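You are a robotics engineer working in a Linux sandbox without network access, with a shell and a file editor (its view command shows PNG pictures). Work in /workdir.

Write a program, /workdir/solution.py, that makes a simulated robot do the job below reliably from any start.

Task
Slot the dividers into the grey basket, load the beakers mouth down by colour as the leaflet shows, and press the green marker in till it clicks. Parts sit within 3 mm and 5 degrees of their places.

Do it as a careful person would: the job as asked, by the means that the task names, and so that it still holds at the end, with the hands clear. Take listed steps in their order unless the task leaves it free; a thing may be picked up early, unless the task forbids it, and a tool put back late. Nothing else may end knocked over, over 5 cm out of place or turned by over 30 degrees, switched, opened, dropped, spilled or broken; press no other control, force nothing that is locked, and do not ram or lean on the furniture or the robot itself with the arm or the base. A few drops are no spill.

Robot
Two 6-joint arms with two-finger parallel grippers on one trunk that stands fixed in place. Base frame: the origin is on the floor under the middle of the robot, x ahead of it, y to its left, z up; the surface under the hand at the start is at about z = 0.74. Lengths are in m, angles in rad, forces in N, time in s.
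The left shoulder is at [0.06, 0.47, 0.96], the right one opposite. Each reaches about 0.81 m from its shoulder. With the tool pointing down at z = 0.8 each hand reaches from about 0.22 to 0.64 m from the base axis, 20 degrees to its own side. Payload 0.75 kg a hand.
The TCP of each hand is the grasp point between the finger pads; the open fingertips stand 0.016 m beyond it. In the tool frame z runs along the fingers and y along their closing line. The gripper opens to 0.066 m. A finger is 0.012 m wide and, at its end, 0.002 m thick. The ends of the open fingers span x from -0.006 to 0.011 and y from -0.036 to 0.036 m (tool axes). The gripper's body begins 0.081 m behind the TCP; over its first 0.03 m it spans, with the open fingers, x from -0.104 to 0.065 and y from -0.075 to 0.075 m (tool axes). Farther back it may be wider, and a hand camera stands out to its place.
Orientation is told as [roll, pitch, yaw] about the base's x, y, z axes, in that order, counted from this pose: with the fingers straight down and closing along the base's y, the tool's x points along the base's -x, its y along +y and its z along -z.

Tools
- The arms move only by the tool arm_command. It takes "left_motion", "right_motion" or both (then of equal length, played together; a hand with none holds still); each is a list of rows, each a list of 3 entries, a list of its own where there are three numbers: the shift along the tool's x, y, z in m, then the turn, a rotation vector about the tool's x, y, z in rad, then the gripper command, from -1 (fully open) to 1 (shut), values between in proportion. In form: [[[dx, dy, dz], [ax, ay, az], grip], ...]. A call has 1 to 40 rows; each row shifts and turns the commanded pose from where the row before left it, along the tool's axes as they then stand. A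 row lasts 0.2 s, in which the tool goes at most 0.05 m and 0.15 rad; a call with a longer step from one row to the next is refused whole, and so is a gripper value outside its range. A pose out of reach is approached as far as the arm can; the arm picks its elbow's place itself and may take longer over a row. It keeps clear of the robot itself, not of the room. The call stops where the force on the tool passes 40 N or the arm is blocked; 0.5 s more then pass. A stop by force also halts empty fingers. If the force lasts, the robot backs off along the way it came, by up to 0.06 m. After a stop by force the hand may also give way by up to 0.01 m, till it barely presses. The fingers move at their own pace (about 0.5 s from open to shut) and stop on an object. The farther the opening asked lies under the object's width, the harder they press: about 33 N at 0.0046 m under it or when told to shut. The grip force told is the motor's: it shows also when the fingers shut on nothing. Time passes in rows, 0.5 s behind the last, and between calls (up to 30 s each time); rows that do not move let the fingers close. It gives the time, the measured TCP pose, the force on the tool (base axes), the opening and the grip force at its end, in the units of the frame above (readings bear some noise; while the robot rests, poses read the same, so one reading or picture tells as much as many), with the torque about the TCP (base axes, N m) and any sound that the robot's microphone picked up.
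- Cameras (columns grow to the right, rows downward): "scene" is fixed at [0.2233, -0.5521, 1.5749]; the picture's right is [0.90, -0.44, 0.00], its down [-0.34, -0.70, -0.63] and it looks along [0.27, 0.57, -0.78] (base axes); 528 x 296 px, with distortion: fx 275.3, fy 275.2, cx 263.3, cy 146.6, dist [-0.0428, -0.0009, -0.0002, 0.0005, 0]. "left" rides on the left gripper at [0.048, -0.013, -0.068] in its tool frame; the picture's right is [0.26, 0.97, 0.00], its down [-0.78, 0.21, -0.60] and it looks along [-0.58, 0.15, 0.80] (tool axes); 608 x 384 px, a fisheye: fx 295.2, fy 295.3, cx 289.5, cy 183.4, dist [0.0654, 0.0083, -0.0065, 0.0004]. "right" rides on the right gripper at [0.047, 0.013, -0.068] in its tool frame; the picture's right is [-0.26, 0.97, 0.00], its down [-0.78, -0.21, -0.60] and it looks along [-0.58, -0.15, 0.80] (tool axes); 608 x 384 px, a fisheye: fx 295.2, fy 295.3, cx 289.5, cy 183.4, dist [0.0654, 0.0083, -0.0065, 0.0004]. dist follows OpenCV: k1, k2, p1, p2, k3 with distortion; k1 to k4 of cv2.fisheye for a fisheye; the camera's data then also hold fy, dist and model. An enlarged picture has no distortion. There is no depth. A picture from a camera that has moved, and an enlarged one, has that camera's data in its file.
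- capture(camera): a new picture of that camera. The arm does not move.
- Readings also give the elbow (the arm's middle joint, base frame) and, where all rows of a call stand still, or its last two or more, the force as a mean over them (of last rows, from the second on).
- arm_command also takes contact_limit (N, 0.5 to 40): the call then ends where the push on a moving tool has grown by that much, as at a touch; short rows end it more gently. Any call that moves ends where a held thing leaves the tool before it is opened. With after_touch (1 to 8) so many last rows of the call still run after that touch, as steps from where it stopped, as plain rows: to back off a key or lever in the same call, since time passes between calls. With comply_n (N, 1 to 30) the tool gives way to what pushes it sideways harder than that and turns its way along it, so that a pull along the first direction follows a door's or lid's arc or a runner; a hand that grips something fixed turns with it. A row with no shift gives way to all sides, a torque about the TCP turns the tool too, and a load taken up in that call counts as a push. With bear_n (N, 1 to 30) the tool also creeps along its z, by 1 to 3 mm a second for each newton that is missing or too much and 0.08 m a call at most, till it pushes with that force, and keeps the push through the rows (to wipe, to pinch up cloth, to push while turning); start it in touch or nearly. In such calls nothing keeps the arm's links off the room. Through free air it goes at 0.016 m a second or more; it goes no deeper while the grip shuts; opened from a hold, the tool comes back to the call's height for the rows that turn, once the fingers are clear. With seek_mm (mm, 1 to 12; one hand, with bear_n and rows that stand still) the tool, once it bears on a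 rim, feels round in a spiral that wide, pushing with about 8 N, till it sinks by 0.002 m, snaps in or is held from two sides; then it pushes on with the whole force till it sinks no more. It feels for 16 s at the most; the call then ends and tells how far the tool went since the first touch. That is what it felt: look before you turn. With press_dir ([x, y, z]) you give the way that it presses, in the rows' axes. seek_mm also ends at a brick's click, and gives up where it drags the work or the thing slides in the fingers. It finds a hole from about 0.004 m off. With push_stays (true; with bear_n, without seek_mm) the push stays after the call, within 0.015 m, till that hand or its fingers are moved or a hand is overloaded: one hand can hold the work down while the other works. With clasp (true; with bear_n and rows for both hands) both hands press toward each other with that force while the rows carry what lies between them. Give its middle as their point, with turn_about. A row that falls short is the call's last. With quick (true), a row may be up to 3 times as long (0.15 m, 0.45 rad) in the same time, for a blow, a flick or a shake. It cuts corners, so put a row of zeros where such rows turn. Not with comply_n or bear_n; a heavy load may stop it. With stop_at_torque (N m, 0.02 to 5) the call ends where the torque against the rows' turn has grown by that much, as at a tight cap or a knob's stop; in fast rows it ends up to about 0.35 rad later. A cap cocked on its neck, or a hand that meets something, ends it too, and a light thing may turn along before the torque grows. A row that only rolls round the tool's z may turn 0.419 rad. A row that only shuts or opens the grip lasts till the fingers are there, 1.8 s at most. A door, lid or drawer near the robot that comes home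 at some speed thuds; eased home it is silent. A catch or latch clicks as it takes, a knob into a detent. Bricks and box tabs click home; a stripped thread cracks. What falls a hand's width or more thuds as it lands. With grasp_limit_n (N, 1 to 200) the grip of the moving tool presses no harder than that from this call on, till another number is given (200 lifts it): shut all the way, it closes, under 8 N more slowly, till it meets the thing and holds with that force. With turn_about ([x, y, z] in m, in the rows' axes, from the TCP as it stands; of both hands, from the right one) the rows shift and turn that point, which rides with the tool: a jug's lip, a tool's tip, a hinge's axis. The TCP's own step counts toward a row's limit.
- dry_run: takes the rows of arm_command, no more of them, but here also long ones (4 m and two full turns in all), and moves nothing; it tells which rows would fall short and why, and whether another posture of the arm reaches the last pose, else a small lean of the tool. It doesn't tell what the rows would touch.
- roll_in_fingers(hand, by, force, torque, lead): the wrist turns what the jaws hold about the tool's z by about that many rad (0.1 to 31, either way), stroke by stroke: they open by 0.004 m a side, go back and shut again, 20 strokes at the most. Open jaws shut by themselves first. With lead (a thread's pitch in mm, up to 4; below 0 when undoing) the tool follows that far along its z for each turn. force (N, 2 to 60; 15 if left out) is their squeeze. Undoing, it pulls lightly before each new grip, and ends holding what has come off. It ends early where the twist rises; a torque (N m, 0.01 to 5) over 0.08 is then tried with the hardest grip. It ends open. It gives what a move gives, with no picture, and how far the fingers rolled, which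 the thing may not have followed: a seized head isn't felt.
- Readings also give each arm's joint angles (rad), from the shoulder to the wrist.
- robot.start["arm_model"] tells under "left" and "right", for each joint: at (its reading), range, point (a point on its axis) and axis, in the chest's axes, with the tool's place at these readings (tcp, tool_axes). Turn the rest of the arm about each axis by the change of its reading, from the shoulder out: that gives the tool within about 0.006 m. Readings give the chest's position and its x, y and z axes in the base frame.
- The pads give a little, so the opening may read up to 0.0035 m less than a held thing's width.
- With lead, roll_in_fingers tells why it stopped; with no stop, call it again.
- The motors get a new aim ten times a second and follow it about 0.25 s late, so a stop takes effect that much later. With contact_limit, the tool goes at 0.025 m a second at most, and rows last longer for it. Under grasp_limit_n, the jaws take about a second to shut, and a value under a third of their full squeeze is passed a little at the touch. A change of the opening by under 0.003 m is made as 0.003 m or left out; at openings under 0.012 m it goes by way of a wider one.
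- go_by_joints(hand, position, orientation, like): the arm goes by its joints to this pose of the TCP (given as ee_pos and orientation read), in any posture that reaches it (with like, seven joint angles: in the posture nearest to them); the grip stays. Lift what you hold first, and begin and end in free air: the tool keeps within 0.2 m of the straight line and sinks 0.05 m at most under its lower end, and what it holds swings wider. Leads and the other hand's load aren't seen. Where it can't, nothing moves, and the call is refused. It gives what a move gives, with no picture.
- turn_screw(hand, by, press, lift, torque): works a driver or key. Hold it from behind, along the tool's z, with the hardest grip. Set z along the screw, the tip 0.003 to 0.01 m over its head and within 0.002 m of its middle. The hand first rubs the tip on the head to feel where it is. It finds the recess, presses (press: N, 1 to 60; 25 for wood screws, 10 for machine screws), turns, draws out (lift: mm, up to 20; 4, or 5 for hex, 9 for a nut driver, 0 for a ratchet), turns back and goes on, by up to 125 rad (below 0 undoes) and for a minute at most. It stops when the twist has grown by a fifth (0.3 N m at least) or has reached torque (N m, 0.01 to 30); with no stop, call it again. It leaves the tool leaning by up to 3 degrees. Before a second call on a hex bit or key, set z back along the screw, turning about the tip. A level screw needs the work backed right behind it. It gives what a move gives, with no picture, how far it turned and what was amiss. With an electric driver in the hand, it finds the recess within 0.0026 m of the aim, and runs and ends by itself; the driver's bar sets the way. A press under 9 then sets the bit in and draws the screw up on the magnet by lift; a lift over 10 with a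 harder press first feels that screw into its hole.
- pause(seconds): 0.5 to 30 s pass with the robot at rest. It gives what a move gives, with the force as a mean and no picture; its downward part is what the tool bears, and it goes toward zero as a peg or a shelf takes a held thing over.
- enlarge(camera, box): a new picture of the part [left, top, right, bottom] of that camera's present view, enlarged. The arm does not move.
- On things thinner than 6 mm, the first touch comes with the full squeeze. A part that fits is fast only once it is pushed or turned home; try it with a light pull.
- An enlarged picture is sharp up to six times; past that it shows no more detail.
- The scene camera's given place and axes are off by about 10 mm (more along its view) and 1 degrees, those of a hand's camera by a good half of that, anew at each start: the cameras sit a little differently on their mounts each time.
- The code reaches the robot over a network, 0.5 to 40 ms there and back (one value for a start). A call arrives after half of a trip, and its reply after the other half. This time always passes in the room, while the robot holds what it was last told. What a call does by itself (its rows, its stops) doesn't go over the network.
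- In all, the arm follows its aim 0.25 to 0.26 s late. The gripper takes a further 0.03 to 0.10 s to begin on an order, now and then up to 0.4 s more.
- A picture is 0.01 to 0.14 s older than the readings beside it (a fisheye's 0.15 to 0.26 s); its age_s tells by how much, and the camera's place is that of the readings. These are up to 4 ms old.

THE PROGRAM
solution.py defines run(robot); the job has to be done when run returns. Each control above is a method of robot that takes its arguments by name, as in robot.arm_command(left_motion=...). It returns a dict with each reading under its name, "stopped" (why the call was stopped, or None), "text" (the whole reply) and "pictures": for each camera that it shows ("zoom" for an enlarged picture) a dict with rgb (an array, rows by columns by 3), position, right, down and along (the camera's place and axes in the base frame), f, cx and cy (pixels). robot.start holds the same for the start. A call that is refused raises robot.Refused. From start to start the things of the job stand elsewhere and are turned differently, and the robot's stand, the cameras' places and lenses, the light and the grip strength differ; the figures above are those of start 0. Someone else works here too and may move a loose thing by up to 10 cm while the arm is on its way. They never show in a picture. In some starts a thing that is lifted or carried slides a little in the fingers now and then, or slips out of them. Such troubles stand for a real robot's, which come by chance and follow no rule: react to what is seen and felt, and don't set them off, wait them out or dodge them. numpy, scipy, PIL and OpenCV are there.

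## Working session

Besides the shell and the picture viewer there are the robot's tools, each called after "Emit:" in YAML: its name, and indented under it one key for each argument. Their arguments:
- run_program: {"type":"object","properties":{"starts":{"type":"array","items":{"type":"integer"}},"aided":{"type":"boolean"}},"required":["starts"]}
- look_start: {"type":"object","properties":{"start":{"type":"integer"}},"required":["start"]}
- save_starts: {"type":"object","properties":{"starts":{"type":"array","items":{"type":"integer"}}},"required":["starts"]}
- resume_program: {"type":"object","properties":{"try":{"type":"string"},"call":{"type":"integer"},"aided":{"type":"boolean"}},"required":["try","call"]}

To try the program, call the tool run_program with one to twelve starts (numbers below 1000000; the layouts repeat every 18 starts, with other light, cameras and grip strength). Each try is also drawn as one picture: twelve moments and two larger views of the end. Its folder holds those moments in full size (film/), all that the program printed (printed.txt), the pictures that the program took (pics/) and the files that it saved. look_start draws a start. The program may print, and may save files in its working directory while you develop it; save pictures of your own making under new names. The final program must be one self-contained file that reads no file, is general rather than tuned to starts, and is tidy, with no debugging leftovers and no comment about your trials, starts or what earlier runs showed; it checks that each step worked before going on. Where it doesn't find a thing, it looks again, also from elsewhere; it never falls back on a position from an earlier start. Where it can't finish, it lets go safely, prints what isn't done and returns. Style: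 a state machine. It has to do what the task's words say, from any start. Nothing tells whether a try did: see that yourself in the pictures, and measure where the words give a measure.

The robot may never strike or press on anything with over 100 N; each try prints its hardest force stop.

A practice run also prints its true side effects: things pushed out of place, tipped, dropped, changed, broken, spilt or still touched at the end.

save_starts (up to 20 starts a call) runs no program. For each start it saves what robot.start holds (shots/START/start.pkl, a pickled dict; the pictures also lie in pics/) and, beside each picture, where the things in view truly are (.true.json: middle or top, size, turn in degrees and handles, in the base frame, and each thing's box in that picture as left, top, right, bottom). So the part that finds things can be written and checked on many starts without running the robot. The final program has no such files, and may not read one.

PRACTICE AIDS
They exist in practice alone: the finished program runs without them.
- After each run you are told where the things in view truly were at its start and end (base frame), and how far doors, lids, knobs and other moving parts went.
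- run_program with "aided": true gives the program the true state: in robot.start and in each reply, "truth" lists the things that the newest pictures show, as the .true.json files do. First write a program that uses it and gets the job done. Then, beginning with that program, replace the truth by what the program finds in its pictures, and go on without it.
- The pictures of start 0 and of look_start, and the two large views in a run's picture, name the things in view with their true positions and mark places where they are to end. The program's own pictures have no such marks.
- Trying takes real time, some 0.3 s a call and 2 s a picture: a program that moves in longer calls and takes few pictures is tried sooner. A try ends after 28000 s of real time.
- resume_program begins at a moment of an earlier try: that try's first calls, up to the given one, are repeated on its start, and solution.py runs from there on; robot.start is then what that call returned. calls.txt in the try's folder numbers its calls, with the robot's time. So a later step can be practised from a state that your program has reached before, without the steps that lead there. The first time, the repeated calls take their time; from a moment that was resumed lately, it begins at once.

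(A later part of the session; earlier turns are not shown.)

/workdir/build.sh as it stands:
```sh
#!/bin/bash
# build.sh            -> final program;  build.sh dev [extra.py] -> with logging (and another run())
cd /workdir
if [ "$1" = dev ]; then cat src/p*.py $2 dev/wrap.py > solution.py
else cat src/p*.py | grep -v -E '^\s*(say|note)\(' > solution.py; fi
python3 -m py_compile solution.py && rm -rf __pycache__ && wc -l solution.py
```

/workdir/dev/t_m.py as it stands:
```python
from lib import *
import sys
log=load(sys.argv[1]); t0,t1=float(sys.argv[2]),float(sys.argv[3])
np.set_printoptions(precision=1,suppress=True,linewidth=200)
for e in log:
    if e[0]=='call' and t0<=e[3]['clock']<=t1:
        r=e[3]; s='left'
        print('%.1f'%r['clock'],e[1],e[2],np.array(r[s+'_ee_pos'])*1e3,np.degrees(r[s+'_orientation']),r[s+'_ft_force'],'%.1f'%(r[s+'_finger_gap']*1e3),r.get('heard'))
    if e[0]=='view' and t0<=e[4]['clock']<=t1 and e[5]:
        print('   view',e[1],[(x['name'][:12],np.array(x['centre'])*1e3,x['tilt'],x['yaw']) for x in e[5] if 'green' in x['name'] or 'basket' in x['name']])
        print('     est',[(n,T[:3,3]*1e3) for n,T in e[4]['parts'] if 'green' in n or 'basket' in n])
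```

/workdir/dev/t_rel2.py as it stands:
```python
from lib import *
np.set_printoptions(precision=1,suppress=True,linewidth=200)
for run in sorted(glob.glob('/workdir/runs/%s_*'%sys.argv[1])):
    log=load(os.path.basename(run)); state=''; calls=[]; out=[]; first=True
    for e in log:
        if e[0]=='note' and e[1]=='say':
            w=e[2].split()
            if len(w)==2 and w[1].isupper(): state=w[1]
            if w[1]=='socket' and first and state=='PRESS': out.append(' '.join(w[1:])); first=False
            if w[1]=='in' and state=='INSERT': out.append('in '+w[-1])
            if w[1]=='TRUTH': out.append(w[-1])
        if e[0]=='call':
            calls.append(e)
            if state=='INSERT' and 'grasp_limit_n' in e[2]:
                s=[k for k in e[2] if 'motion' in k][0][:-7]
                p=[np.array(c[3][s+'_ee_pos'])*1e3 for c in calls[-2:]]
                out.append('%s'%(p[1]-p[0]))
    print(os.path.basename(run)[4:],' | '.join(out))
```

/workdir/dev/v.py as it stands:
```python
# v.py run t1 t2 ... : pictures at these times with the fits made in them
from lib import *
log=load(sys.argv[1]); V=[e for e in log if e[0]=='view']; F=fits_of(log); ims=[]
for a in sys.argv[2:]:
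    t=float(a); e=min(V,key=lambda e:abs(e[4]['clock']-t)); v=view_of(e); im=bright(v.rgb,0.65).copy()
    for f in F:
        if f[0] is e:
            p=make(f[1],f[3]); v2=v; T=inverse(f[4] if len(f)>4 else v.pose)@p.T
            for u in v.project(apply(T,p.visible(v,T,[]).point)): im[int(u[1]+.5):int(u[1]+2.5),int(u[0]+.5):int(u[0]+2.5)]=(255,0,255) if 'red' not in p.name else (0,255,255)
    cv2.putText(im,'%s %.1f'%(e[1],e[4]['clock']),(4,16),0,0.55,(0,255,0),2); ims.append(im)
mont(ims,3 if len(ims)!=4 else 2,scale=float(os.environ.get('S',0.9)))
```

```bash
cd /workdir/dev; S=0.7 python3 v.py 041_start1044 1823.9 1853.8 1882.0 1883.4; python3 t_m.py 041_start1044 1830 1884 | grep -v "est\|pause" | cut -c1-200 | head -24; echo; python3 t_m.py 041_start1051 868 892 | grep -v "est\|view" | cut -c1-200; sed -n 328,345p ../runs/041_start1051/say.txt | cut -c1-150; grep front ../runs/041_start1051/say.txt
```

```text
1830.5 arm_command {'left_motion': 2} [351.4 336.2 780.3] [ -1.8  -0.7 -16.3] [2.2, -1.1, -1.9] 28.1 None
1831.5 arm_command {'left_motion': 2} [349.9 336.5 777.1] [ -1.8  -0.2 -15.9] [-1.3, 0.9, 0.8] 28.1 None
1832.4 arm_command {'left_motion': 2} [351.1 336.5 777. ] [ -1.8  -0.5 -15.9] [0.7, -0.6, -1.0] 28.1 None
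1833.4 arm_command {'left_motion': 2} [350.6 337.2 776.8] [ -1.7  -0.3 -16. ] [0.7, -1.4, -0.1] 28.1 None
1834.3 arm_command {'left_motion': 1, 'grasp_limit_n': 200} [350.1 337.7 776.8] [ -1.6  -0.1 -16.1] [0.4, 0.5, 0.3] 20.3 None
1835.9 arm_command {'left_motion': 5} [350.8 336.5 803.7] [ -1.9  -0.7 -16. ] [-0.8, 0.2, -3.9] 20.3 None
1838.7 arm_command {'left_motion': 11} [349.1 338.2 964.1] [ -2.3  -0.9 -16.6] [0.4, 0.1, -1.8] 20.3 None
1841.0 arm_command {'left_motion': 12} [384.6 172.9 959.7] [ -1.9   0.5 -12.6] [-0.3, 1.2, -0.1] 0.0 thud
1843.0 arm_command {'left_motion': 1, 'grasp_limit_n': 200} [385.  172.5 959.8] [ -1.9   0.3 -12.7] [0.9, -0.6, 1.1] 16.1 None
1845.9 arm_command {'left_motion': 6} [415.9 103.7 971.1] [ -2.9   0.5 -39.2] [-4.7, 4.1, -0.8] 66.0 None
   view left [('grey beaker ', array([462.,  68., 766.]), 0, -72.0), ('green marker', array([419., 202., 753.]), 180, 158.0)]
1849.2 arm_command {'left_motion': 5} [492.4 167.8 968.1] [ -2.2   5.7 -29.6] [-3.6, 3.0, -1.1] 66.0 None
   view left [('grey beaker ', array([462.,  68., 766.]), 0, -72.0), ('green marker', array([419., 202., 753.]), 180, 158.0)]
1852.8 arm_command {'left_motion': 4} [439.8 142.3 974.6] [ -2.1  10.9 -36.3] [6.3, -4.2, 1.7] 66.0 None
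   view left [('grey beaker ', array([462.,  68., 766.]), 0, -72.0), ('green marker', array([419., 202., 753.]), 180, 158.0)]
1856.7 arm_command {'left_motion': 6} [500.4  63.9 964.6] [ -3.8 -11.8 -36.8] [-2.6, 1.6, 0.1] 66.0 None
1857.7 arm_command {'left_motion': 2} [499.2  65.4 958.3] [ -3.6 -11.5 -36.9] [8.1, -6.0, 1.6] 66.0 None
   view left [('grey beaker ', array([462.,  68., 766.]), 0, -72.0), ('green marker', array([419., 202., 753.]), 180, 158.0)]
1863.4 arm_command {'left_motion': 18} [ 364.6  470.1 1008.6] [-2.8 -0.1  4.1] [2.9, -0.5, 0.6] 66.0 None
1867.6 arm_command {'right_motion': 18} [ 364.1  470.4 1008.3] [-2.8  0.   4.1] [3.7, -0.1, 0.5] 66.0 None
   view right [('grey beaker ', array([462.,  68., 766.]), 0, -72.0), ('green marker', array([419., 202., 753.]), 180, 158.0)]
1870.3 arm_command {'right_motion': 2} [ 363.7  470.4 1008.3] [-2.8  0.   4.2] [2.6, 0.4, -0.4] 66.0 None
1874.5 arm_command {'right_motion': 18} [ 363.1  470.3 1008.5] [-2.8  0.   4.2] [2.3, 0.8, 0.6] 66.0 None
1875.5 arm_command {'left_motion': 1, 'grasp_limit_n': 200} [ 363.3  470.4 1008.4] [-2.8 -0.1  4.2] [3.1, -0.1, 2.1] 28.1 None

869.8 arm_command {'left_motion': 25} [ 317.7 -138.2  944.3] [ -0.3 -25.  -67. ] [-3.4, 7.6, -1.0] 61.9 None
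871.6 arm_command {'left_motion': 6} [ 318.7 -140.1  879.6] [ -1.  -25.5 -66.9] [1.5, -2.5, 1.5] 61.9 None
872.6 pause {'seconds': 0.5} [ 318.7 -139.9  879.1] [ -1.  -25.4 -66.8] [1.1, -1.7, 2.2] 61.9 None
873.9 pause {'seconds': 0.5} [ 318.8 -139.9  878.5] [ -1.  -25.4 -66.8] [0.3, -1.0, 1.3] 61.9 None
875.4 arm_command {'left_motion': 4} [ 317.2 -135.5  849.4] [ -1.3 -25.4 -66.4] [0.5, -1.5, 1.3] 61.9 None
876.7 arm_command {'left_motion': 4} [ 318.3 -136.5  827.2] [ -1.3 -25.9 -66.2] [0.2, -1.9, 1.1] 61.9 None
877.6 arm_command {'left_motion': 2} [ 317.1 -136.2  823. ] [ -1.1 -25.6 -66.3] [0.0, 0.6, 0.9] 61.9 None
878.6 arm_command {'left_motion': 2} [ 316.9 -135.2  820.8] [ -1.  -25.3 -66.4] [-0.8, 2.9, 0.7] 61.9 None
879.7 arm_command {'left_motion': 1, 'grasp_limit_n': 20} [ 316.6 -134.3  818.8] [ -1.2 -25.  -66.4] [-2.3, 5.4, 2.6] 47.3 None
881.2 arm_command {'left_motion': 5} [ 315.6 -134.7  839. ] [ -1.4 -24.8 -66.4] [-0.4, -0.4, -2.0] 47.3 None
883.6 arm_command {'left_motion': 9} [ 314.5 -134.   899.1] [ -1.2 -24.2 -66.7] [-2.7, 7.6, -0.9] 0.0 thud
884.6 pause {'seconds': 0.5} [ 314.9 -134.3  899.4] [ -1.2 -24.5 -66.7] [1.2, -0.9, -0.5] 0.0 None
885.5 arm_command {'left_motion': 1, 'grasp_limit_n': 200} [ 315.2 -134.8  898.3] [ -1.1 -24.6 -66.7] [0.2, 0.2, -0.4] 16.1 None
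887.1 arm_command {'left_motion': 5} [ 314.1 -134.6  952.3] [ -1.  -25.  -67.3] [-3.3, 9.1, -2.2] 16.1 None
888.1 pause {'seconds': 0.5} [ 314.1 -134.7  952.5] [ -1.  -25.  -67.3] [-4.0, 9.3, -1.8] 16.1 None
890.4 arm_command {'left_motion': 9} [433.   74.  971.3] [ -2.4  -0.3 -44.2] [7.0, -6.8, 1.3] 66.1 None
891.4 pause {'seconds': 0.5} [433.   74.3 971.5] [ -2.4  -0.2 -44.2] [5.5, -6.4, 1.1] 66.1 None
 857.8 move left blue beaker from [ 314.11 -146.3   740.  ] to [563.05  44.71 746.  ] final tilt 0.45
 857.8 PICK
 872.6   sight yellow beaker 0.06 3 [1. 1.] [-0.83 -0.51  0.    0.    0.    0.  ] False
 873.9   sight blue beaker 0.95 120 [1. 1.] [-1.86  4.05  0.    0.    0.    0.02] True
 875.4   settle 0 [-0.62 -0.11  2.06]
 878.6   settle 2 [-0.18 -0.31  0.65]
 879.7   gap 47.300000000000004 [ 0.16 -1.26  2.7  -9.1  -1.36  0.25]
 881.2 SET
 883.6   [left_ heard: thud | stopped in row 5 (left hand): the held thing left the tool; the commanded pose is now the measured one]
 883.6 TROUBLE the blue beaker has left the left hand 
 883.6 RECOVER
 891.4   basket left 0.75 486 [-0.61 -0.61 -0.49 -1.63  1.68  0.14]
 891.4 CHOOSE
 891.4 SCAN
 935.5 CHOOSE
 935.5 SCAN
 981.4 CHOOSE
 981.4 SCAN
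 115.8 front 0.24400000000000013 0.0 0.52
 124.0 front 0.24800000000000014 0.01 1.02
```

View /tmp/a.png

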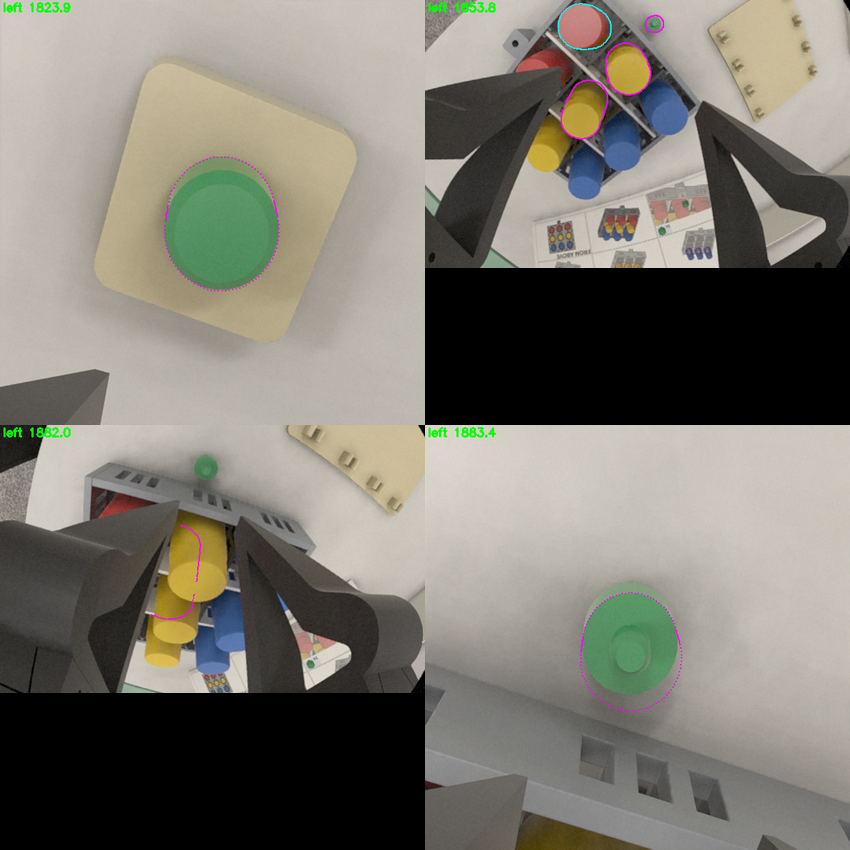

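```bash
cd /workdir; for r in $(ls runs | cut -c1-3 | uniq | tail -26); do n=$(ls -d runs/${r}_* | wc -l); full=$(grep -l "beaker" runs/${r}_*/say.txt 2>/dev/null | xargs -r grep -l "move .* beaker" | wc -l); echo "$r n=$n full=$full $(cat runs/${r}_*/printed.txt | grep -o "\(beaker\|divider\|marker\) has left" | sort | uniq -c | tr -s ' \n' ' ')"; done; grep -l "\(divider\|marker\) has left" runs/*/printed.txt runs/*/say.txt 2>/dev/null
```

```text
016 n=1 full=1  1 beaker has left 
017 n=2 full=2 
018 n=6 full=5  1 beaker has left 
019 n=4 full=0 
020 n=12 full=10  3 beaker has left 
021 n=11 full=11  3 beaker has left 
022 n=6 full=6 
023 n=6 full=6  3 beaker has left 
024 n=12 full=12  8 beaker has left 
025 n=10 full=0 
026 n=2 full=0 
027 n=12 full=12  3 beaker has left 
028 n=1 full=0 
029 n=1 full=0 
030 n=1 full=0 
031 n=1 full=0 
032 n=1 full=0 
033 n=12 full=11  2 beaker has left 1 divider has left 
034 n=3 full=0 
035 n=8 full=0 
036 n=12 full=12  3 beaker has left 
037 n=12 full=12  4 beaker has left 
038 n=12 full=0  8 beaker has left 
039 n=12 full=12  5 beaker has left 
040 n=12 full=0 
041 n=12 full=12  8 beaker has left 1 marker has left 
runs/033_start177/printed.txt
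runs/041_start1044/printed.txt
runs/033_start177/say.txt
runs/041_start1044/say.txt
```

```bash
cd /workdir; for s in 1041 1044 1046 1052; do grep -B5 -A3 "out of the" runs/041_start$s/say.txt | cut -c1-150; echo; done; grep -c "out of the" runs/03[3679]*/printed.txt runs/038*/printed.txt | grep -v ":0"
```

```text
 960.0   sight yellow beaker 0.99 162 [1. 1.] [6.24 4.22 0.   0.   0.   0.  ] True
 961.5   settle 0 [-0.85 -0.83 -2.27]
 963.0   settle 0 [-0.26 -0.72 -0.23]
 964.9   gap 45.900000000000006 [ 0.07 -0.63  1.09  2.63  4.21 -3.2 ]
 966.4 SET
 973.8 TROUBLE a pose is out of the right arm's reach 
 973.8 RECOVER
 986.1   basket left 0.83 531 [-0.5   1.09 -0.81  1.53 -0.74  1.41]
 986.1   sight blue beaker 0.00 0 [0.92 1.  ] [-0.  0.  0.  0.  0. -0.] False

1467.9   sight red beaker 0.96 157 [1. 1.] [-1.22  0.99  0.    0.    0.    0.02] True
1470.2   settle 1 [0.36 1.89 0.78]
1474.5   settle 3 [-0.22  0.45  1.3 ]
1475.6   gap 47.300000000000004 [ 0.28  0.56  1.6   1.66 -3.8   1.65]
1477.2 SET
1483.6 TROUBLE a pose is out of the right arm's reach 
1483.6 RECOVER
1496.1   basket left 0.74 247 [ 0.3  -0.17 -0.32 -2.15 -1.39 -0.28]
1496.1 CHOOSE

1313.3   sight red beaker 0.98 157 [1. 1.] [ 1.47  0.23  0.    0.    0.   -0.  ] True
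1314.9   settle 0 [ 0.49 -0.49 -0.2 ]
1320.1   settle 4 [-0.15  0.45 -0.36]
1322.0   gap 46.800000000000004 [-0.23  0.18 -0.44 -1.69  0.98  3.94]
1323.6 SET
1329.8 TROUBLE a pose is out of the right arm's reach 
1329.8 RECOVER
1341.9   basket left 0.82 363 [-0.63  0.13 -0.29 -0.67 -0.05  0.13]
1341.9 CHOOSE

1269.3   sight red beaker 0.98 157 [1. 1.] [-0.2   0.72  0.    0.    0.    0.01] True
1270.9   settle 0 [ 0.33  0.19 -0.58]
1272.4   settle 0 [ 0.37  0.18 -0.39]
1273.7   gap 47.0 [ 0.53  0.28  0.4   1.77 -0.5  -3.84]
1275.2 SET
1281.0 TROUBLE a pose is out of the right arm's reach 
1281.0 RECOVER
1294.0   basket left 0.78 335 [-0.21 -0.01 -0.34 -0.44  0.03  1.2 ]
1294.0 CHOOSE
```

```bash
cd /workdir/dev; python3 t_rel2.py 041; cd ..; cp -r src /tmp/src_041; ./build.sh dev
```

```text
start1041 in 5.78] | [ 0.2  0.  -0.1] | socket 0.79 137 [0.16 0.41 4.63] [-0.47 0.7 ] | 0.5
start1042 in 5.48] | [-0.1  0.1 -0.1] | socket 0.80 195 [-0.21 0.1 4.15] [-0.77 -0.49] | 1.0
start1044 ?
start1045 in 10.58] | in 5.99] | [-0.7  0.1 -2.5] | socket 0.78 170 [-0.06 0.03 5.21] [0.51 0.35] | 0.6
start1046 in 5.48] | [ 0.4 -0.1  3.4] | socket 0.81 146 [0.06 0.5 4.38] [-0.44 0.52] | 0.7
start1047 in 5.24] | [-0.3  0.3  0.1] | socket 0.88 187 [-0.46 -0.74 4.39] [-0.2 -1.39] | 1.3
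start1048 in 5.51] | [-1.5 -1.7 -0.2] | socket 0.82 165 [ 0.54 -0.86 4.77] [ 2.56 -2.87] | 0.9/3
start1049 in 5.22] | [-0.6 -1.  -0.5] | socket 0.85 169 [ 0.09 -0.08 3.65] [ 0.42 -0.64] | 0.8/2
start1050 in 5.59] | [-0.3  0.  -0.2] | socket 0.83 160 [-0.48 1.27 3.98] [-1.3 3.57] | 1.0
start1051 ?
start1052 in 5.71] | [-0.1  0.   0. ] | socket 0.76 162 [-0.09 -0.03 4.57] [-0.62 -0.74] | 0.6/2
start1053 in 5.74] | [ 0.  -0.2  0. ] | socket 0.85 169 [-0.3 0.02 4.88] [ 0.09 -0.05] | 0.5/2
2961 solution.py
```

Emit:
run_program:
  starts: [1054,1055,1056,1057,1058,1059,1060,1061,1062,1063,1064,1065]
  aided: true

```text
start 1054: the program ran to its end; ended at 1460 s after 1081 calls; force stops 0; side effects: none; picture: runs/042_start1054/film.png
truly, at the start (base frame, m): grey beaker basket middle [0.537, 0.049, 0.766], turned -74.0 degrees; long black divider middle [0.443, 0.436, 0.768], turned -126.0 degrees; short white divider middle [0.485, 0.405, 0.768], turned 54.0 degrees; long black divider middle [0.527, 0.375, 0.768], turned -126.0 degrees; short white divider middle [0.569, 0.345, 0.768], turned 54.0 degrees; blue beaker middle [0.322, -0.097, 0.784], turned 84.0 degrees; blue beaker middle [0.474, -0.258, 0.784], turned 82.0 degrees; blue beaker middle [0.657, -0.353, 0.784], turned 116.0 degrees; yellow beaker middle [0.336, -0.255, 0.784], turned 66.0 degrees; yellow beaker middle [0.562, -0.342, 0.784], turned 72.0 degrees; yellow beaker middle [0.594, -0.172, 0.784], turned 90.0 degrees; red beaker middle [0.42, -0.357, 0.784], turned 114.0 degrees; red beaker middle [0.462, -0.16, 0.784], turned 92.0 degrees; red beaker middle [0.682, -0.232, 0.784], turned 63.0 degrees; green marker middle [0.313, 0.279, 0.756], turned -76.0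 degrees; marker block middle [0.313, 0.279, 0.747], turned -76.0 degrees
truly, at the end (base frame, m): grey beaker basket middle [0.498, 0.057, 0.766], turned -91.0 degrees; long black divider middle [0.475, 0.057, 0.768], turned 89.0 degrees; short white divider middle [0.51, 0.094, 0.768], turned -1.0 degrees; long black divider middle [0.545, 0.056, 0.768], turned 89.0 degrees; short white divider middle [0.51, 0.019, 0.768], turned -1.0 degrees; blue beaker middle [0.581, 0.055, 0.79], turned 107.0 degrees; blue beaker middle [0.581, 0.13, 0.79], turned 160.0 degrees; blue beaker middle [0.58, -0.019, 0.79], turned 149.0 degrees; yellow beaker middle [0.512, 0.13, 0.79], turned 121.0 degrees; yellow beaker middle [0.51, -0.018, 0.79], turned 105.0 degrees; yellow beaker middle [0.51, 0.057, 0.79], turned 123.0 degrees; red beaker middle [0.441, 0.133, 0.79], turned 168.0 degrees; red beaker middle [0.439, -0.017, 0.79], turned 102.0 degrees; red beaker middle [0.441, 0.058, 0.79], turned 108.0 degrees; green marker middle [0.388, 0.058, 0.794], turned -65.0 degrees; divider stand middle [0.505, 0.391, 0.75], turned -126.0 degrees

start 1055: the program ran to its end; ended at 1463 s after 1130 calls; force stops 0; side effects: none; picture: runs/042_start1055/film.png
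truly, at the start (base frame, m): grey beaker basket middle [0.508, -0.013, 0.766], turned -100.0 degrees; long black divider middle [0.443, 0.275, 0.768], turned -75.0 degrees; short white divider middle [0.493, 0.288, 0.768], turned 105.0 degrees; long black divider middle [0.543, 0.301, 0.768], turned -75.0 degrees; short white divider middle [0.594, 0.314, 0.768], turned 105.0 degrees; blue beaker middle [0.32, -0.224, 0.784], turned 70.0 degrees; blue beaker middle [0.459, -0.329, 0.784], turned 92.0 degrees; blue beaker middle [0.68, -0.449, 0.784], turned 111.0 degrees; yellow beaker middle [0.316, -0.341, 0.784], turned 120.0 degrees; yellow beaker middle [0.47, -0.433, 0.784], turned 97.0 degrees; yellow beaker middle [0.611, -0.243, 0.784], turned 64.0 degrees; red beaker middle [0.33, -0.431, 0.784], turned 87.0 degrees; red beaker middle [0.485, -0.218, 0.784], turned 89.0 degrees; red beaker middle [0.621, -0.347, 0.784], turned 87.0 degrees; green marker middle [0.322, 0.199, 0.756], turned -61.0 degrees; marker block middle [0.322, 0.199, 0.747], turned -61.0 degrees
truly, at the end (base frame, m): grey beaker basket middle [0.48, 0.015, 0.766], turned -94.0 degrees; long black divider middle [0.457, 0.017, 0.768], turned -94.0 degrees; short white divider middle [0.496, 0.051, 0.768], turned 176.0 degrees; long black divider middle [0.527, 0.012, 0.768], turned -94.0 degrees; short white divider middle [0.489, -0.023, 0.768], turned 176.0 degrees; blue beaker middle [0.568, 0.083, 0.79], turned 110.0 degrees; blue beaker middle [0.556, -0.067, 0.79], turned 111.0 degrees; blue beaker middle [0.562, 0.007, 0.79], turned 152.0 degrees; yellow beaker middle [0.499, 0.088, 0.79], turned -176.0 degrees; yellow beaker middle [0.487, -0.061, 0.79], turned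 127.0 degrees; yellow beaker middle [0.492, 0.013, 0.79], turned 94.0 degrees; red beaker middle [0.417, -0.056, 0.79], turned 117.0 degrees; red beaker middle [0.422, 0.019, 0.79], turned 106.0 degrees; red beaker middle [0.429, 0.092, 0.79], turned 139.0 degrees; green marker middle [0.37, 0.023, 0.795], turned -41.0 degrees; steel baffle middle [0.515, 0.531, 0.749], turned -90.0 degrees

start 1056: the program ran to its end; ended at 1319 s after 962 calls; force stops 0; side effects: none; picture: runs/042_start1056/film.png
truly, at the start (base frame, m): grey beaker basket middle [0.409, 0.058, 0.766], turned -90.0 degrees; long black divider middle [0.446, 0.386, 0.768], turned -122.0 degrees; short white divider middle [0.49, 0.358, 0.768], turned 58.0 degrees; long black divider middle [0.534, 0.331, 0.768], turned -122.0 degrees; short white divider middle [0.578, 0.303, 0.768], turned 58.0 degrees; blue beaker middle [0.318, -0.137, 0.784], turned 78.0 degrees; blue beaker middle [0.435, -0.24, 0.784], turned 105.0 degrees; blue beaker middle [0.53, -0.364, 0.784], turned 87.0 degrees; yellow beaker middle [0.283, -0.243, 0.784], turned 91.0 degrees; yellow beaker middle [0.445, -0.336, 0.784], turned 90.0 degrees; yellow beaker middle [0.517, -0.152, 0.784], turned 92.0 degrees; red beaker middle [0.333, -0.354, 0.784], turned 102.0 degrees; red beaker middle [0.433, -0.124, 0.784], turned 82.0 degrees; red beaker middle [0.545, -0.234, 0.784], turned 93.0 degrees; green marker middle [0.331, 0.291, 0.756], turned -104.0 degrees; marker block middle [0.331, 0.291, 0.747], turned -104.0 degrees
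truly, at the end (base frame, m): grey beaker basket middle [0.413, 0.056, 0.766], turned -90.0 degrees; long black divider middle [0.461, 0.056, 0.768], turned 90.0 degrees; short white divider middle [0.426, 0.093, 0.768], turned 0.0 degrees; long black divider middle [0.391, 0.056, 0.768], turned 90.0 degrees; short white divider middle [0.426, 0.018, 0.768], turned 0.0 degrees; blue beaker middle [0.496, 0.056, 0.79], turned 78.0 degrees; blue beaker middle [0.496, -0.019, 0.79], turned 117.0 degrees; blue beaker middle [0.496, 0.131, 0.79], turned 177.0 degrees; yellow beaker middle [0.426, 0.131, 0.79], turned 169.0 degrees; yellow beaker middle [0.425, -0.019, 0.79], turned 112.0 degrees; yellow beaker middle [0.426, 0.056, 0.79], turned 114.0 degrees; red beaker middle [0.355, -0.018, 0.79], turned 123.0 degrees; red beaker middle [0.356, 0.057, 0.79], turned 94.0 degrees; red beaker middle [0.355, 0.131, 0.79], turned 139.0 degrees; green marker middle [0.303, 0.056, 0.795], turned -93.0 degrees; marker block middle [0.331, 0.291, 0.747], turned -104.0 degrees

start 1057: the program ran to its end; ended at 1580 s after 1170 calls; force stops 0; side effects: none; picture: runs/042_start1057/film.png
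truly, at the start (base frame, m): grey beaker basket middle [0.517, 0.223, 0.766], turned -91.0 degrees; long black divider middle [0.398, 0.499, 0.768], turned -89.0 degrees; short white divider middle [0.45, 0.5, 0.768], turned 91.0 degrees; long black divider middle [0.502, 0.501, 0.768], turned -89.0 degrees; short white divider middle [0.554, 0.502, 0.768], turned 91.0 degrees; blue beaker middle [0.4, 0.041, 0.784], turned 104.0 degrees; blue beaker middle [0.474, -0.108, 0.784], turned 79.0 degrees; blue beaker middle [0.594, -0.229, 0.784], turned 101.0 degrees; yellow beaker middle [0.362, -0.101, 0.784], turned 72.0 degrees; yellow beaker middle [0.467, -0.192, 0.784], turned 81.0 degrees; yellow beaker middle [0.574, 0.003, 0.784], turned 111.0 degrees; red beaker middle [0.352, -0.218, 0.784], turned 98.0 degrees; red beaker middle [0.482, -0.023, 0.784], turned 84.0 degrees; red beaker middle [0.617, -0.094, 0.784], turned 85.0 degrees; green marker middle [0.295, 0.349, 0.756], turned -101.0 degrees; marker block middle [0.295, 0.349, 0.747], turned -101.0 degrees
truly, at the end (base frame, m): grey beaker basket middle [0.521, 0.221, 0.766], turned -91.0 degrees; long black divider middle [0.569, 0.22, 0.768], turned 89.0 degrees; short white divider middle [0.533, 0.183, 0.768], turned -1.0 degrees; long black divider middle [0.499, 0.221, 0.768], turned 89.0 degrees; short white divider middle [0.534, 0.258, 0.768], turned -1.0 degrees; blue beaker middle [0.603, 0.144, 0.79], turned 115.0 degrees; blue beaker middle [0.605, 0.294, 0.79], turned 126.0 degrees; blue beaker middle [0.603, 0.22, 0.79], turned 178.0 degrees; yellow beaker middle [0.534, 0.22, 0.79], turned 94.0 degrees; yellow beaker middle [0.535, 0.296, 0.79], turned 147.0 degrees;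 yellow beaker middle [0.533, 0.145, 0.79], turned 109.0 degrees; red beaker middle [0.465, 0.296, 0.79], turned 131.0 degrees; red beaker middle [0.464, 0.146, 0.79], turned 85.0 degrees; red beaker middle [0.464, 0.22, 0.79], turned 129.0 degrees; green marker middle [0.411, 0.222, 0.795], turned -113.0 degrees; divider stand middle [0.475, 0.5, 0.75], turned -89.0 degrees

start 1058: the program ran to its end; ended at 1434 s after 1031 calls; force stops 0; side effects: none; picture: runs/042_start1058/film.png
truly, at the start (base frame, m): grey beaker basket middle [0.504, -0.025, 0.766], turned -76.0 degrees; long black divider middle [0.424, 0.298, 0.768], turned -108.0 degrees; short white divider middle [0.474, 0.282, 0.768], turned 72.0 degrees; long black divider middle [0.523, 0.267, 0.768], turned -108.0 degrees; short white divider middle [0.573, 0.251, 0.768], turned 72.0 degrees; blue beaker middle [0.315, -0.222, 0.784], turned 85.0 degrees; blue beaker middle [0.491, -0.332, 0.784], turned 91.0 degrees; blue beaker middle [0.636, -0.464, 0.784], turned 98.0 degrees; yellow beaker middle [0.378, -0.308, 0.784], turned 84.0 degrees; yellow beaker middle [0.493, -0.427, 0.784], turned 57.0 degrees; yellow beaker middle [0.576, -0.263, 0.784], turned 77.0 degrees; red beaker middle [0.361, -0.466, 0.784], turned 120.0 degrees; red beaker middle [0.491, -0.242, 0.784], turned 104.0 degrees; red beaker middle [0.656, -0.298, 0.784], turned 91.0 degrees; green marker middle [0.296, 0.084, 0.756], turned -97.0 degrees; marker block middle [0.296, 0.084, 0.747], turned -97.0 degrees
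truly, at the end (base frame, m): grey beaker basket middle [0.493, -0.007, 0.766], turned -93.0 degrees; long black divider middle [0.471, -0.006, 0.768], turned -94.0 degrees; short white divider middle [0.509, 0.029, 0.768], turned 177.0 degrees; long black divider middle [0.541, -0.01, 0.768], turned -94.0 degrees; short white divider middle [0.503, -0.045, 0.768], turned 177.0 degrees; blue beaker middle [0.581, 0.062, 0.79], turned 116.0 degrees; blue beaker middle [0.572, -0.087, 0.79], turned 110.0 degrees; blue beaker middle [0.577, -0.013, 0.79], turned 140.0 degrees; yellow beaker middle [0.502, -0.083, 0.79], turned 101.0 degrees; yellow beaker middle [0.511, 0.067, 0.79], turned 120.0 degrees; yellow beaker middle [0.506, -0.008, 0.79], turned 106.0 degrees; red beaker middle [0.432, -0.079, 0.79], turned 161.0 degrees; red beaker middle [0.437, -0.003, 0.79], turned 132.0 degrees; red beaker middle [0.442, 0.07, 0.79], turned 143.0 degrees; green marker middle [0.384, -0.001, 0.796], turned -68.0 degrees; black filter handle middle [0.35, 0.6, 0.765], turned -90.0 degrees

start 1059: the program ran to its end; ended at 1496 s after 1079 calls; force stops 0; side effects: none; picture: runs/042_start1059/film.png
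truly, at the start (base frame, m): grey beaker basket middle [0.532, 0.062, 0.766], turned 22.0 degrees; long black divider middle [0.521, 0.358, 0.768], turned -89.0 degrees; short white divider middle [0.573, 0.359, 0.768], turned 91.0 degrees; long black divider middle [0.625, 0.359, 0.768], turned -89.0 degrees; short white divider middle [0.677, 0.36, 0.768], turned 91.0 degrees; blue beaker middle [0.407, -0.158, 0.784], turned 61.0 degrees; blue beaker middle [0.501, -0.249, 0.784], turned 93.0 degrees; blue beaker middle [0.653, -0.324, 0.784], turned 86.0 degrees; yellow beaker middle [0.41, -0.261, 0.784], turned 85.0 degrees; yellow beaker middle [0.549, -0.355, 0.784], turned 83.0 degrees; yellow beaker middle [0.647, -0.173, 0.784], turned 92.0 degrees; red beaker middle [0.449, -0.381, 0.784], turned 65.0 degrees; red beaker middle [0.505, -0.153, 0.784], turned 82.0 degrees; red beaker middle [0.631, -0.247, 0.784], turned 90.0 degrees; green marker middle [0.373, 0.268, 0.756], turned -109.0 degrees; marker block middle [0.373, 0.268, 0.747], turned -109.0 degrees
truly, at the end (base frame, m): grey beaker basket middle [0.514, 0.089, 0.766], turned -1.0 degrees; long black divider middle [0.515, 0.137, 0.768], turned -1.0 degrees; short white divider middle [0.477, 0.103, 0.768], turned 89.0 degrees; long black divider middle [0.514, 0.067, 0.768], turned -1.0 degrees; short white divider middle [0.551, 0.102, 0.768], turned 89.0 degrees; blue beaker middle [0.516, 0.172, 0.79], turned 93.0 degrees; blue beaker middle [0.591, 0.171, 0.79], turned 149.0 degrees; blue beaker middle [0.441, 0.174, 0.79], turned 140.0 degrees; yellow beaker middle [0.589, 0.101, 0.79], turned 118.0 degrees; yellow beaker middle [0.439, 0.103, 0.79], turned 126.0 degrees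; yellow beaker middle [0.515, 0.102, 0.79], turned 159.0 degrees; red beaker middle [0.439, 0.034, 0.79], turned 108.0 degrees; red beaker middle [0.513, 0.033, 0.79], turned 103.0 degrees; red beaker middle [0.589, 0.03, 0.79], turned 112.0 degrees; green marker middle [0.511, -0.021, 0.795], turned -10.0 degrees; marker block middle [0.372, 0.268, 0.747], turned -109.0 degrees

start 1060: the program ran to its end; ended at 1431 s after 1051 calls; force stops 0; side effects: none; picture: runs/042_start1060/film.png
truly, at the start (base frame, m): grey beaker basket middle [0.467, 0.033, 0.766], turned -88.0 degrees; long black divider middle [0.45, 0.316, 0.768], turned -83.0 degrees; short white divider middle [0.502, 0.322, 0.768], turned 97.0 degrees; long black divider middle [0.554, 0.328, 0.768], turned -83.0 degrees; short white divider middle [0.605, 0.335, 0.768], turned 97.0 degrees; blue beaker middle [0.287, -0.149, 0.784], turned 112.0 degrees; blue beaker middle [0.414, -0.287, 0.784], turned 96.0 degrees; blue beaker middle [0.627, -0.371, 0.784], turned 81.0 degrees; yellow beaker middle [0.33, -0.282, 0.784], turned 76.0 degrees; yellow beaker middle [0.5, -0.421, 0.784], turned 113.0 degrees; yellow beaker middle [0.527, -0.148, 0.784], turned 79.0 degrees; red beaker middle [0.324, -0.388, 0.784], turned 122.0 degrees; red beaker middle [0.399, -0.19, 0.784], turned 86.0 degrees; red beaker middle [0.501, -0.267, 0.784], turned 91.0 degrees; green marker middle [0.336, 0.219, 0.756], turned -116.0 degrees; marker block middle [0.336, 0.219, 0.747], turned -116.0 degrees
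truly, at the end (base frame, m): grey beaker basket middle [0.457, 0.041, 0.766], turned -89.0 degrees; long black divider middle [0.435, 0.041, 0.768], turned -89.0 degrees; short white divider middle [0.47, 0.078, 0.768], turned -179.0 degrees; long black divider middle [0.505, 0.042, 0.768], turned -89.0 degrees; short white divider middle [0.47, 0.004, 0.768], turned -179.0 degrees; blue beaker middle [0.54, 0.043, 0.79], turned 134.0 degrees; blue beaker middle [0.539, 0.117, 0.79], turned -140.0 degrees; blue beaker middle [0.54, -0.033, 0.79], turned 116.0 degrees; yellow beaker middle [0.468, 0.116, 0.79], turned 133.0 degrees; yellow beaker middle [0.47, -0.034, 0.79], turned 148.0 degrees; yellow beaker middle [0.47, 0.041, 0.79], turned 90.0 degrees; red beaker middle [0.399, -0.035, 0.79], turned 155.0 degrees; red beaker middle [0.4, 0.041, 0.79], turned 108.0 degrees; red beaker middle [0.4, 0.115, 0.79], turned 146.0 degrees; green marker middle [0.347, 0.04, 0.795], turned -94.0 degrees; steel baffle middle [0.465, 0.581, 0.749], turned -90.0 degrees

start 1061: the program ran to its end; ended at 1224 s after 906 calls; force stops 0; side effects: none; picture: runs/042_start1061/film.png
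truly, at the start (base frame, m): grey beaker basket middle [0.392, 0.024, 0.766], turned -3.0 degrees; long black divider middle [0.407, 0.28, 0.768], turned -53.0 degrees; short white divider middle [0.448, 0.312, 0.768], turned 127.0 degrees; long black divider middle [0.49, 0.343, 0.768], turned -53.0 degrees; short white divider middle [0.531, 0.375, 0.768], turned 127.0 degrees; blue beaker middle [0.302, -0.149, 0.784], turned 91.0 degrees; blue beaker middle [0.42, -0.235, 0.784], turned 101.0 degrees; blue beaker middle [0.531, -0.368, 0.784], turned 85.0 degrees; yellow beaker middle [0.313, -0.257, 0.784], turned 98.0 degrees; yellow beaker middle [0.445, -0.346, 0.784], turned 68.0 degrees; yellow beaker middle [0.584, -0.142, 0.784], turned 59.0 degrees; red beaker middle [0.336, -0.372, 0.784], turned 98.0 degrees; red beaker middle [0.445, -0.151, 0.784], turned 88.0 degrees; red beaker middle [0.56, -0.275, 0.784], turned 119.0 degrees; green marker middle [0.283, 0.202, 0.756], turned -66.0 degrees; marker block middle [0.283, 0.202, 0.747], turned -66.0 degrees
truly, at the end (base frame, m): grey beaker basket middle [0.392, 0.024, 0.766], turned -3.0 degrees; long black divider middle [0.395, 0.072, 0.768], turned -3.0 degrees; short white divider middle [0.431, 0.034, 0.768], turned 87.0 degrees; long black divider middle [0.391, 0.002, 0.768], turned -3.0 degrees; short white divider middle [0.356, 0.038, 0.768], turned 87.0 degrees; blue beaker middle [0.472, 0.102, 0.79], turned 123.0 degrees; blue beaker middle [0.321, 0.11, 0.79], turned 137.0 degrees; blue beaker middle [0.395, 0.106, 0.79], turned 150.0 degrees; yellow beaker middle [0.318, 0.04, 0.79], turned 107.0 degrees; yellow beaker middle [0.394, 0.038, 0.79], turned 100.0 degrees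; yellow beaker middle [0.468, 0.033, 0.79], turned 80.0 degrees; red beaker middle [0.315, -0.03, 0.79], turned 129.0 degrees; red beaker middle [0.391, -0.033, 0.79], turned 98.0 degrees; red beaker middle [0.464, -0.036, 0.79], turned 140.0 degrees; green marker middle [0.387, -0.086, 0.795], turned 9.0 degrees; steel baffle middle [0.465, 0.631, 0.749], turned -90.0 degrees

start 1062: the program ran to its end; ended at 1445 s after 1069 calls; force stops 0; side effects: none; picture: runs/042_start1062/film.png
truly, at the start (base frame, m): grey beaker basket middle [0.461, 0.056, 0.766], turned -72.0 degrees; long black divider middle [0.462, 0.365, 0.768], turned -78.0 degrees; short white divider middle [0.512, 0.376, 0.768], turned 102.0 degrees; long black divider middle [0.563, 0.387, 0.768], turned -78.0 degrees; short white divider middle [0.614, 0.398, 0.768], turned 102.0 degrees; blue beaker middle [0.329, -0.161, 0.784], turned 108.0 degrees; blue beaker middle [0.449, -0.258, 0.784], turned 92.0 degrees; blue beaker middle [0.608, -0.335, 0.784], turned 83.0 degrees; yellow beaker middle [0.31, -0.247, 0.784], turned 84.0 degrees; yellow beaker middle [0.465, -0.341, 0.784], turned 103.0 degrees; yellow beaker middle [0.584, -0.146, 0.784], turned 106.0 degrees; red beaker middle [0.322, -0.337, 0.784], turned 83.0 degrees; red beaker middle [0.418, -0.144, 0.784], turned 76.0 degrees; red beaker middle [0.576, -0.234, 0.784], turned 90.0 degrees; green marker middle [0.349, 0.337, 0.756], turned -118.0 degrees; marker block middle [0.349, 0.337, 0.747], turned -118.0 degrees
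truly, at the end (base frame, m): grey beaker basket middle [0.459, 0.058, 0.766], turned -72.0 degrees; long black divider middle [0.438, 0.052, 0.768], turned -72.0 degrees; short white divider middle [0.483, 0.027, 0.768], turned 18.0 degrees; long black divider middle [0.505, 0.073, 0.768], turned -72.0 degrees; short white divider middle [0.461, 0.098, 0.768], turned -162.0 degrees; blue beaker middle [0.539, 0.085, 0.79], turned 125.0 degrees; blue beaker middle [0.515, 0.155, 0.79], turned 144.0 degrees; blue beaker middle [0.562, 0.014, 0.79], turned 123.0 degrees; yellow beaker middle [0.448, 0.134, 0.79], turned 137.0 degrees; yellow beaker middle [0.495, -0.009, 0.79], turned 130.0 degrees; yellow beaker middle [0.471, 0.064, 0.79], turned 123.0 degrees; red beaker middle [0.427, -0.03, 0.79], turned 90.0 degrees; red beaker middle [0.406, 0.041, 0.79], turned 94.0 degrees; red beaker middle [0.383, 0.113, 0.79], turned 130.0 degrees; green marker middle [0.354, 0.024, 0.794], turned -113.0 degrees; marker block middle [0.349, 0.337, 0.747], turned -118.0 degrees
set: the red beaker has left the right hand

start 1063: the program ran to its end; ended at 1456 s after 1074 calls; force stops 0; side effects: none; picture: runs/042_start1063/film.png
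truly, at the start (base frame, m): grey beaker basket middle [0.478, 0.018, 0.766], turned 82.0 degrees; long black divider middle [0.454, 0.346, 0.768], turned -97.0 degrees; short white divider middle [0.506, 0.34, 0.768], turned 83.0 degrees; long black divider middle [0.558, 0.334, 0.768], turned -97.0 degrees; short white divider middle [0.609, 0.328, 0.768], turned 83.0 degrees; blue beaker middle [0.39, -0.197, 0.784], turned 83.0 degrees; blue beaker middle [0.54, -0.295, 0.784], turned 101.0 degrees; blue beaker middle [0.728, -0.345, 0.784], turned 103.0 degrees; yellow beaker middle [0.421, -0.283, 0.784], turned 116.0 degrees; yellow beaker middle [0.571, -0.39, 0.784], turned 109.0 degrees; yellow beaker middle [0.633, -0.209, 0.784], turned 65.0 degrees; red beaker middle [0.39, -0.381, 0.784], turned 93.0 degrees; red beaker middle [0.536, -0.174, 0.784], turned 68.0 degrees; red beaker middle [0.631, -0.293, 0.784], turned 94.0 degrees; green marker middle [0.352, 0.251, 0.756], turned -51.0 degrees; marker block middle [0.352, 0.251, 0.747], turned -51.0 degrees
truly, at the end (base frame, m): grey beaker basket middle [0.449, 0.05, 0.766], turned 105.0 degrees; long black divider middle [0.403, 0.038, 0.768], turned -75.0 degrees; short white divider middle [0.428, 0.083, 0.768], turned -165.0 degrees; long black divider middle [0.471, 0.055, 0.768], turned -76.0 degrees; short white divider middle [0.446, 0.011, 0.768], turned -166.0 degrees; blue beaker middle [0.389, -0.043, 0.79], turned 99.0 degrees; blue beaker middle [0.369, 0.028, 0.79], turned 138.0 degrees; blue beaker middle [0.35, 0.103, 0.79], turned 174.0 degrees; yellow beaker middle [0.419, 0.12, 0.79], turned 153.0 degrees; yellow beaker middle [0.456, -0.026, 0.79], turned 146.0 degrees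; yellow beaker middle [0.437, 0.047, 0.79], turned 102.0 degrees; red beaker middle [0.485, 0.136, 0.79], turned 62.0 degrees; red beaker middle [0.523, -0.008, 0.79], turned 82.0 degrees; red beaker middle [0.504, 0.064, 0.79], turned 86.0 degrees; green marker middle [0.555, 0.078, 0.795], turned 88.0 degrees; handle block middle [0.4, 0.65, 0.747], turned -90.0 degrees

start 1064: the program ran to its end; ended at 1473 s after 1088 calls; force stops 0; side effects: none; picture: runs/042_start1064/film.png
truly, at the start (base frame, m): grey beaker basket middle [0.463, 0.072, 0.766], turned -12.0 degrees; long black divider middle [0.468, 0.375, 0.768], turned -98.0 degrees; short white divider middle [0.519, 0.368, 0.768], turned 82.0 degrees; long black divider middle [0.571, 0.361, 0.768], turned -98.0 degrees; short white divider middle [0.622, 0.354, 0.768], turned 82.0 degrees; blue beaker middle [0.324, -0.151, 0.784], turned 68.0 degrees; blue beaker middle [0.463, -0.245, 0.784], turned 58.0 degrees; blue beaker middle [0.668, -0.354, 0.784], turned 114.0 degrees; yellow beaker middle [0.343, -0.236, 0.784], turned 84.0 degrees; yellow beaker middle [0.484, -0.375, 0.784], turned 100.0 degrees; yellow beaker middle [0.578, -0.131, 0.784], turned 84.0 degrees; red beaker middle [0.346, -0.371, 0.784], turned 122.0 degrees; red beaker middle [0.444, -0.152, 0.784], turned 89.0 degrees; red beaker middle [0.562, -0.271, 0.784], turned 112.0 degrees; green marker middle [0.365, 0.322, 0.756], turned -79.0 degrees; marker block middle [0.365, 0.322, 0.747], turned -79.0 degrees
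truly, at the end (base frame, m): grey beaker basket middle [0.464, 0.069, 0.766], turned -11.0 degrees; long black divider middle [0.474, 0.116, 0.768], turned -11.0 degrees; short white divider middle [0.43, 0.089, 0.768], turned 79.0 degrees; long black divider middle [0.46, 0.047, 0.768], turned -11.0 degrees; short white divider middle [0.503, 0.075, 0.768], turned 79.0 degrees; blue beaker middle [0.554, 0.136, 0.79], turned 102.0 degrees; blue beaker middle [0.48, 0.15, 0.79], turned 113.0 degrees; blue beaker middle [0.406, 0.165, 0.79], turned 171.0 degrees; yellow beaker middle [0.541, 0.067, 0.79], turned 97.0 degrees; yellow beaker middle [0.394, 0.096, 0.79], turned 129.0 degrees; yellow beaker middle [0.467, 0.081, 0.79], turned 103.0 degrees; red beaker middle [0.38, 0.028, 0.79], turned 129.0 degrees; red beaker middle [0.454, 0.013, 0.79], turned 100.0 degrees; red beaker middle [0.527, -0.003, 0.79], turned 134.0 degrees; green marker middle [0.443, -0.039, 0.795], turned 23.0 degrees; marker block middle [0.365, 0.322, 0.747], turned -79.0 degrees
pick: the yellow beaker has left the right hand
pick: the red beaker has left the right hand
set: the red beaker has left the right hand

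start 1065: the program ran to its end; ended at 1428 s after 1045 calls; force stops 0; side effects: none; picture: runs/042_start1065/film.png
truly, at the start (base frame, m): grey beaker basket middle [0.482, 0.007, 0.766], turned 54.0 degrees; long black divider middle [0.454, 0.3, 0.768], turned -72.0 degrees; short white divider middle [0.503, 0.316, 0.768], turned 108.0 degrees; long black divider middle [0.553, 0.331, 0.768], turned -72.0 degrees; short white divider middle [0.602, 0.347, 0.768], turned 108.0 degrees; blue beaker middle [0.394, -0.219, 0.784], turned 100.0 degrees; blue beaker middle [0.499, -0.283, 0.784], turned 104.0 degrees; blue beaker middle [0.567, -0.374, 0.784], turned 103.0 degrees; yellow beaker middle [0.367, -0.303, 0.784], turned 89.0 degrees; yellow beaker middle [0.483, -0.414, 0.784], turned 86.0 degrees; yellow beaker middle [0.605, -0.205, 0.784], turned 94.0 degrees; red beaker middle [0.341, -0.426, 0.784], turned 78.0 degrees; red beaker middle [0.481, -0.205, 0.784], turned 90.0 degrees; red beaker middle [0.593, -0.291, 0.784], turned 95.0 degrees; green marker middle [0.295, 0.247, 0.756], turned -102.0 degrees; marker block middle [0.295, 0.247, 0.747], turned -102.0 degrees
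truly, at the end (base frame, m): grey beaker basket middle [0.486, 0.05, 0.766], turned 71.0 degrees; long black divider middle [0.441, 0.066, 0.768], turned -109.0 degrees; short white divider middle [0.486, 0.09, 0.768], turned 161.0 degrees; long black divider middle [0.507, 0.043, 0.768], turned -109.0 degrees; short white divider middle [0.461, 0.019, 0.768], turned 161.0 degrees; blue beaker middle [0.383, 0.008, 0.79], turned 125.0 degrees; blue beaker middle [0.431, 0.149, 0.79], turned 161.0 degrees; blue beaker middle [0.408, 0.079, 0.79], turned 154.0 degrees; yellow beaker middle [0.447, -0.017, 0.79], turned 81.0 degrees; yellow beaker middle [0.497, 0.125, 0.79], turned 112.0 degrees; yellow beaker middle [0.473, 0.055, 0.79], turned 129.0 degrees; red beaker middle [0.564, 0.102, 0.79], turned 148.0 degrees; red beaker middle [0.514, -0.04, 0.79], turned 81.0 degrees; red beaker middle [0.54, 0.031, 0.79], turned 155.0 degrees; green marker middle [0.59, 0.013, 0.794], turned 91.0 degrees; black filter handle middle [0.35, 0.65, 0.765], turned -90.0 degrees
```

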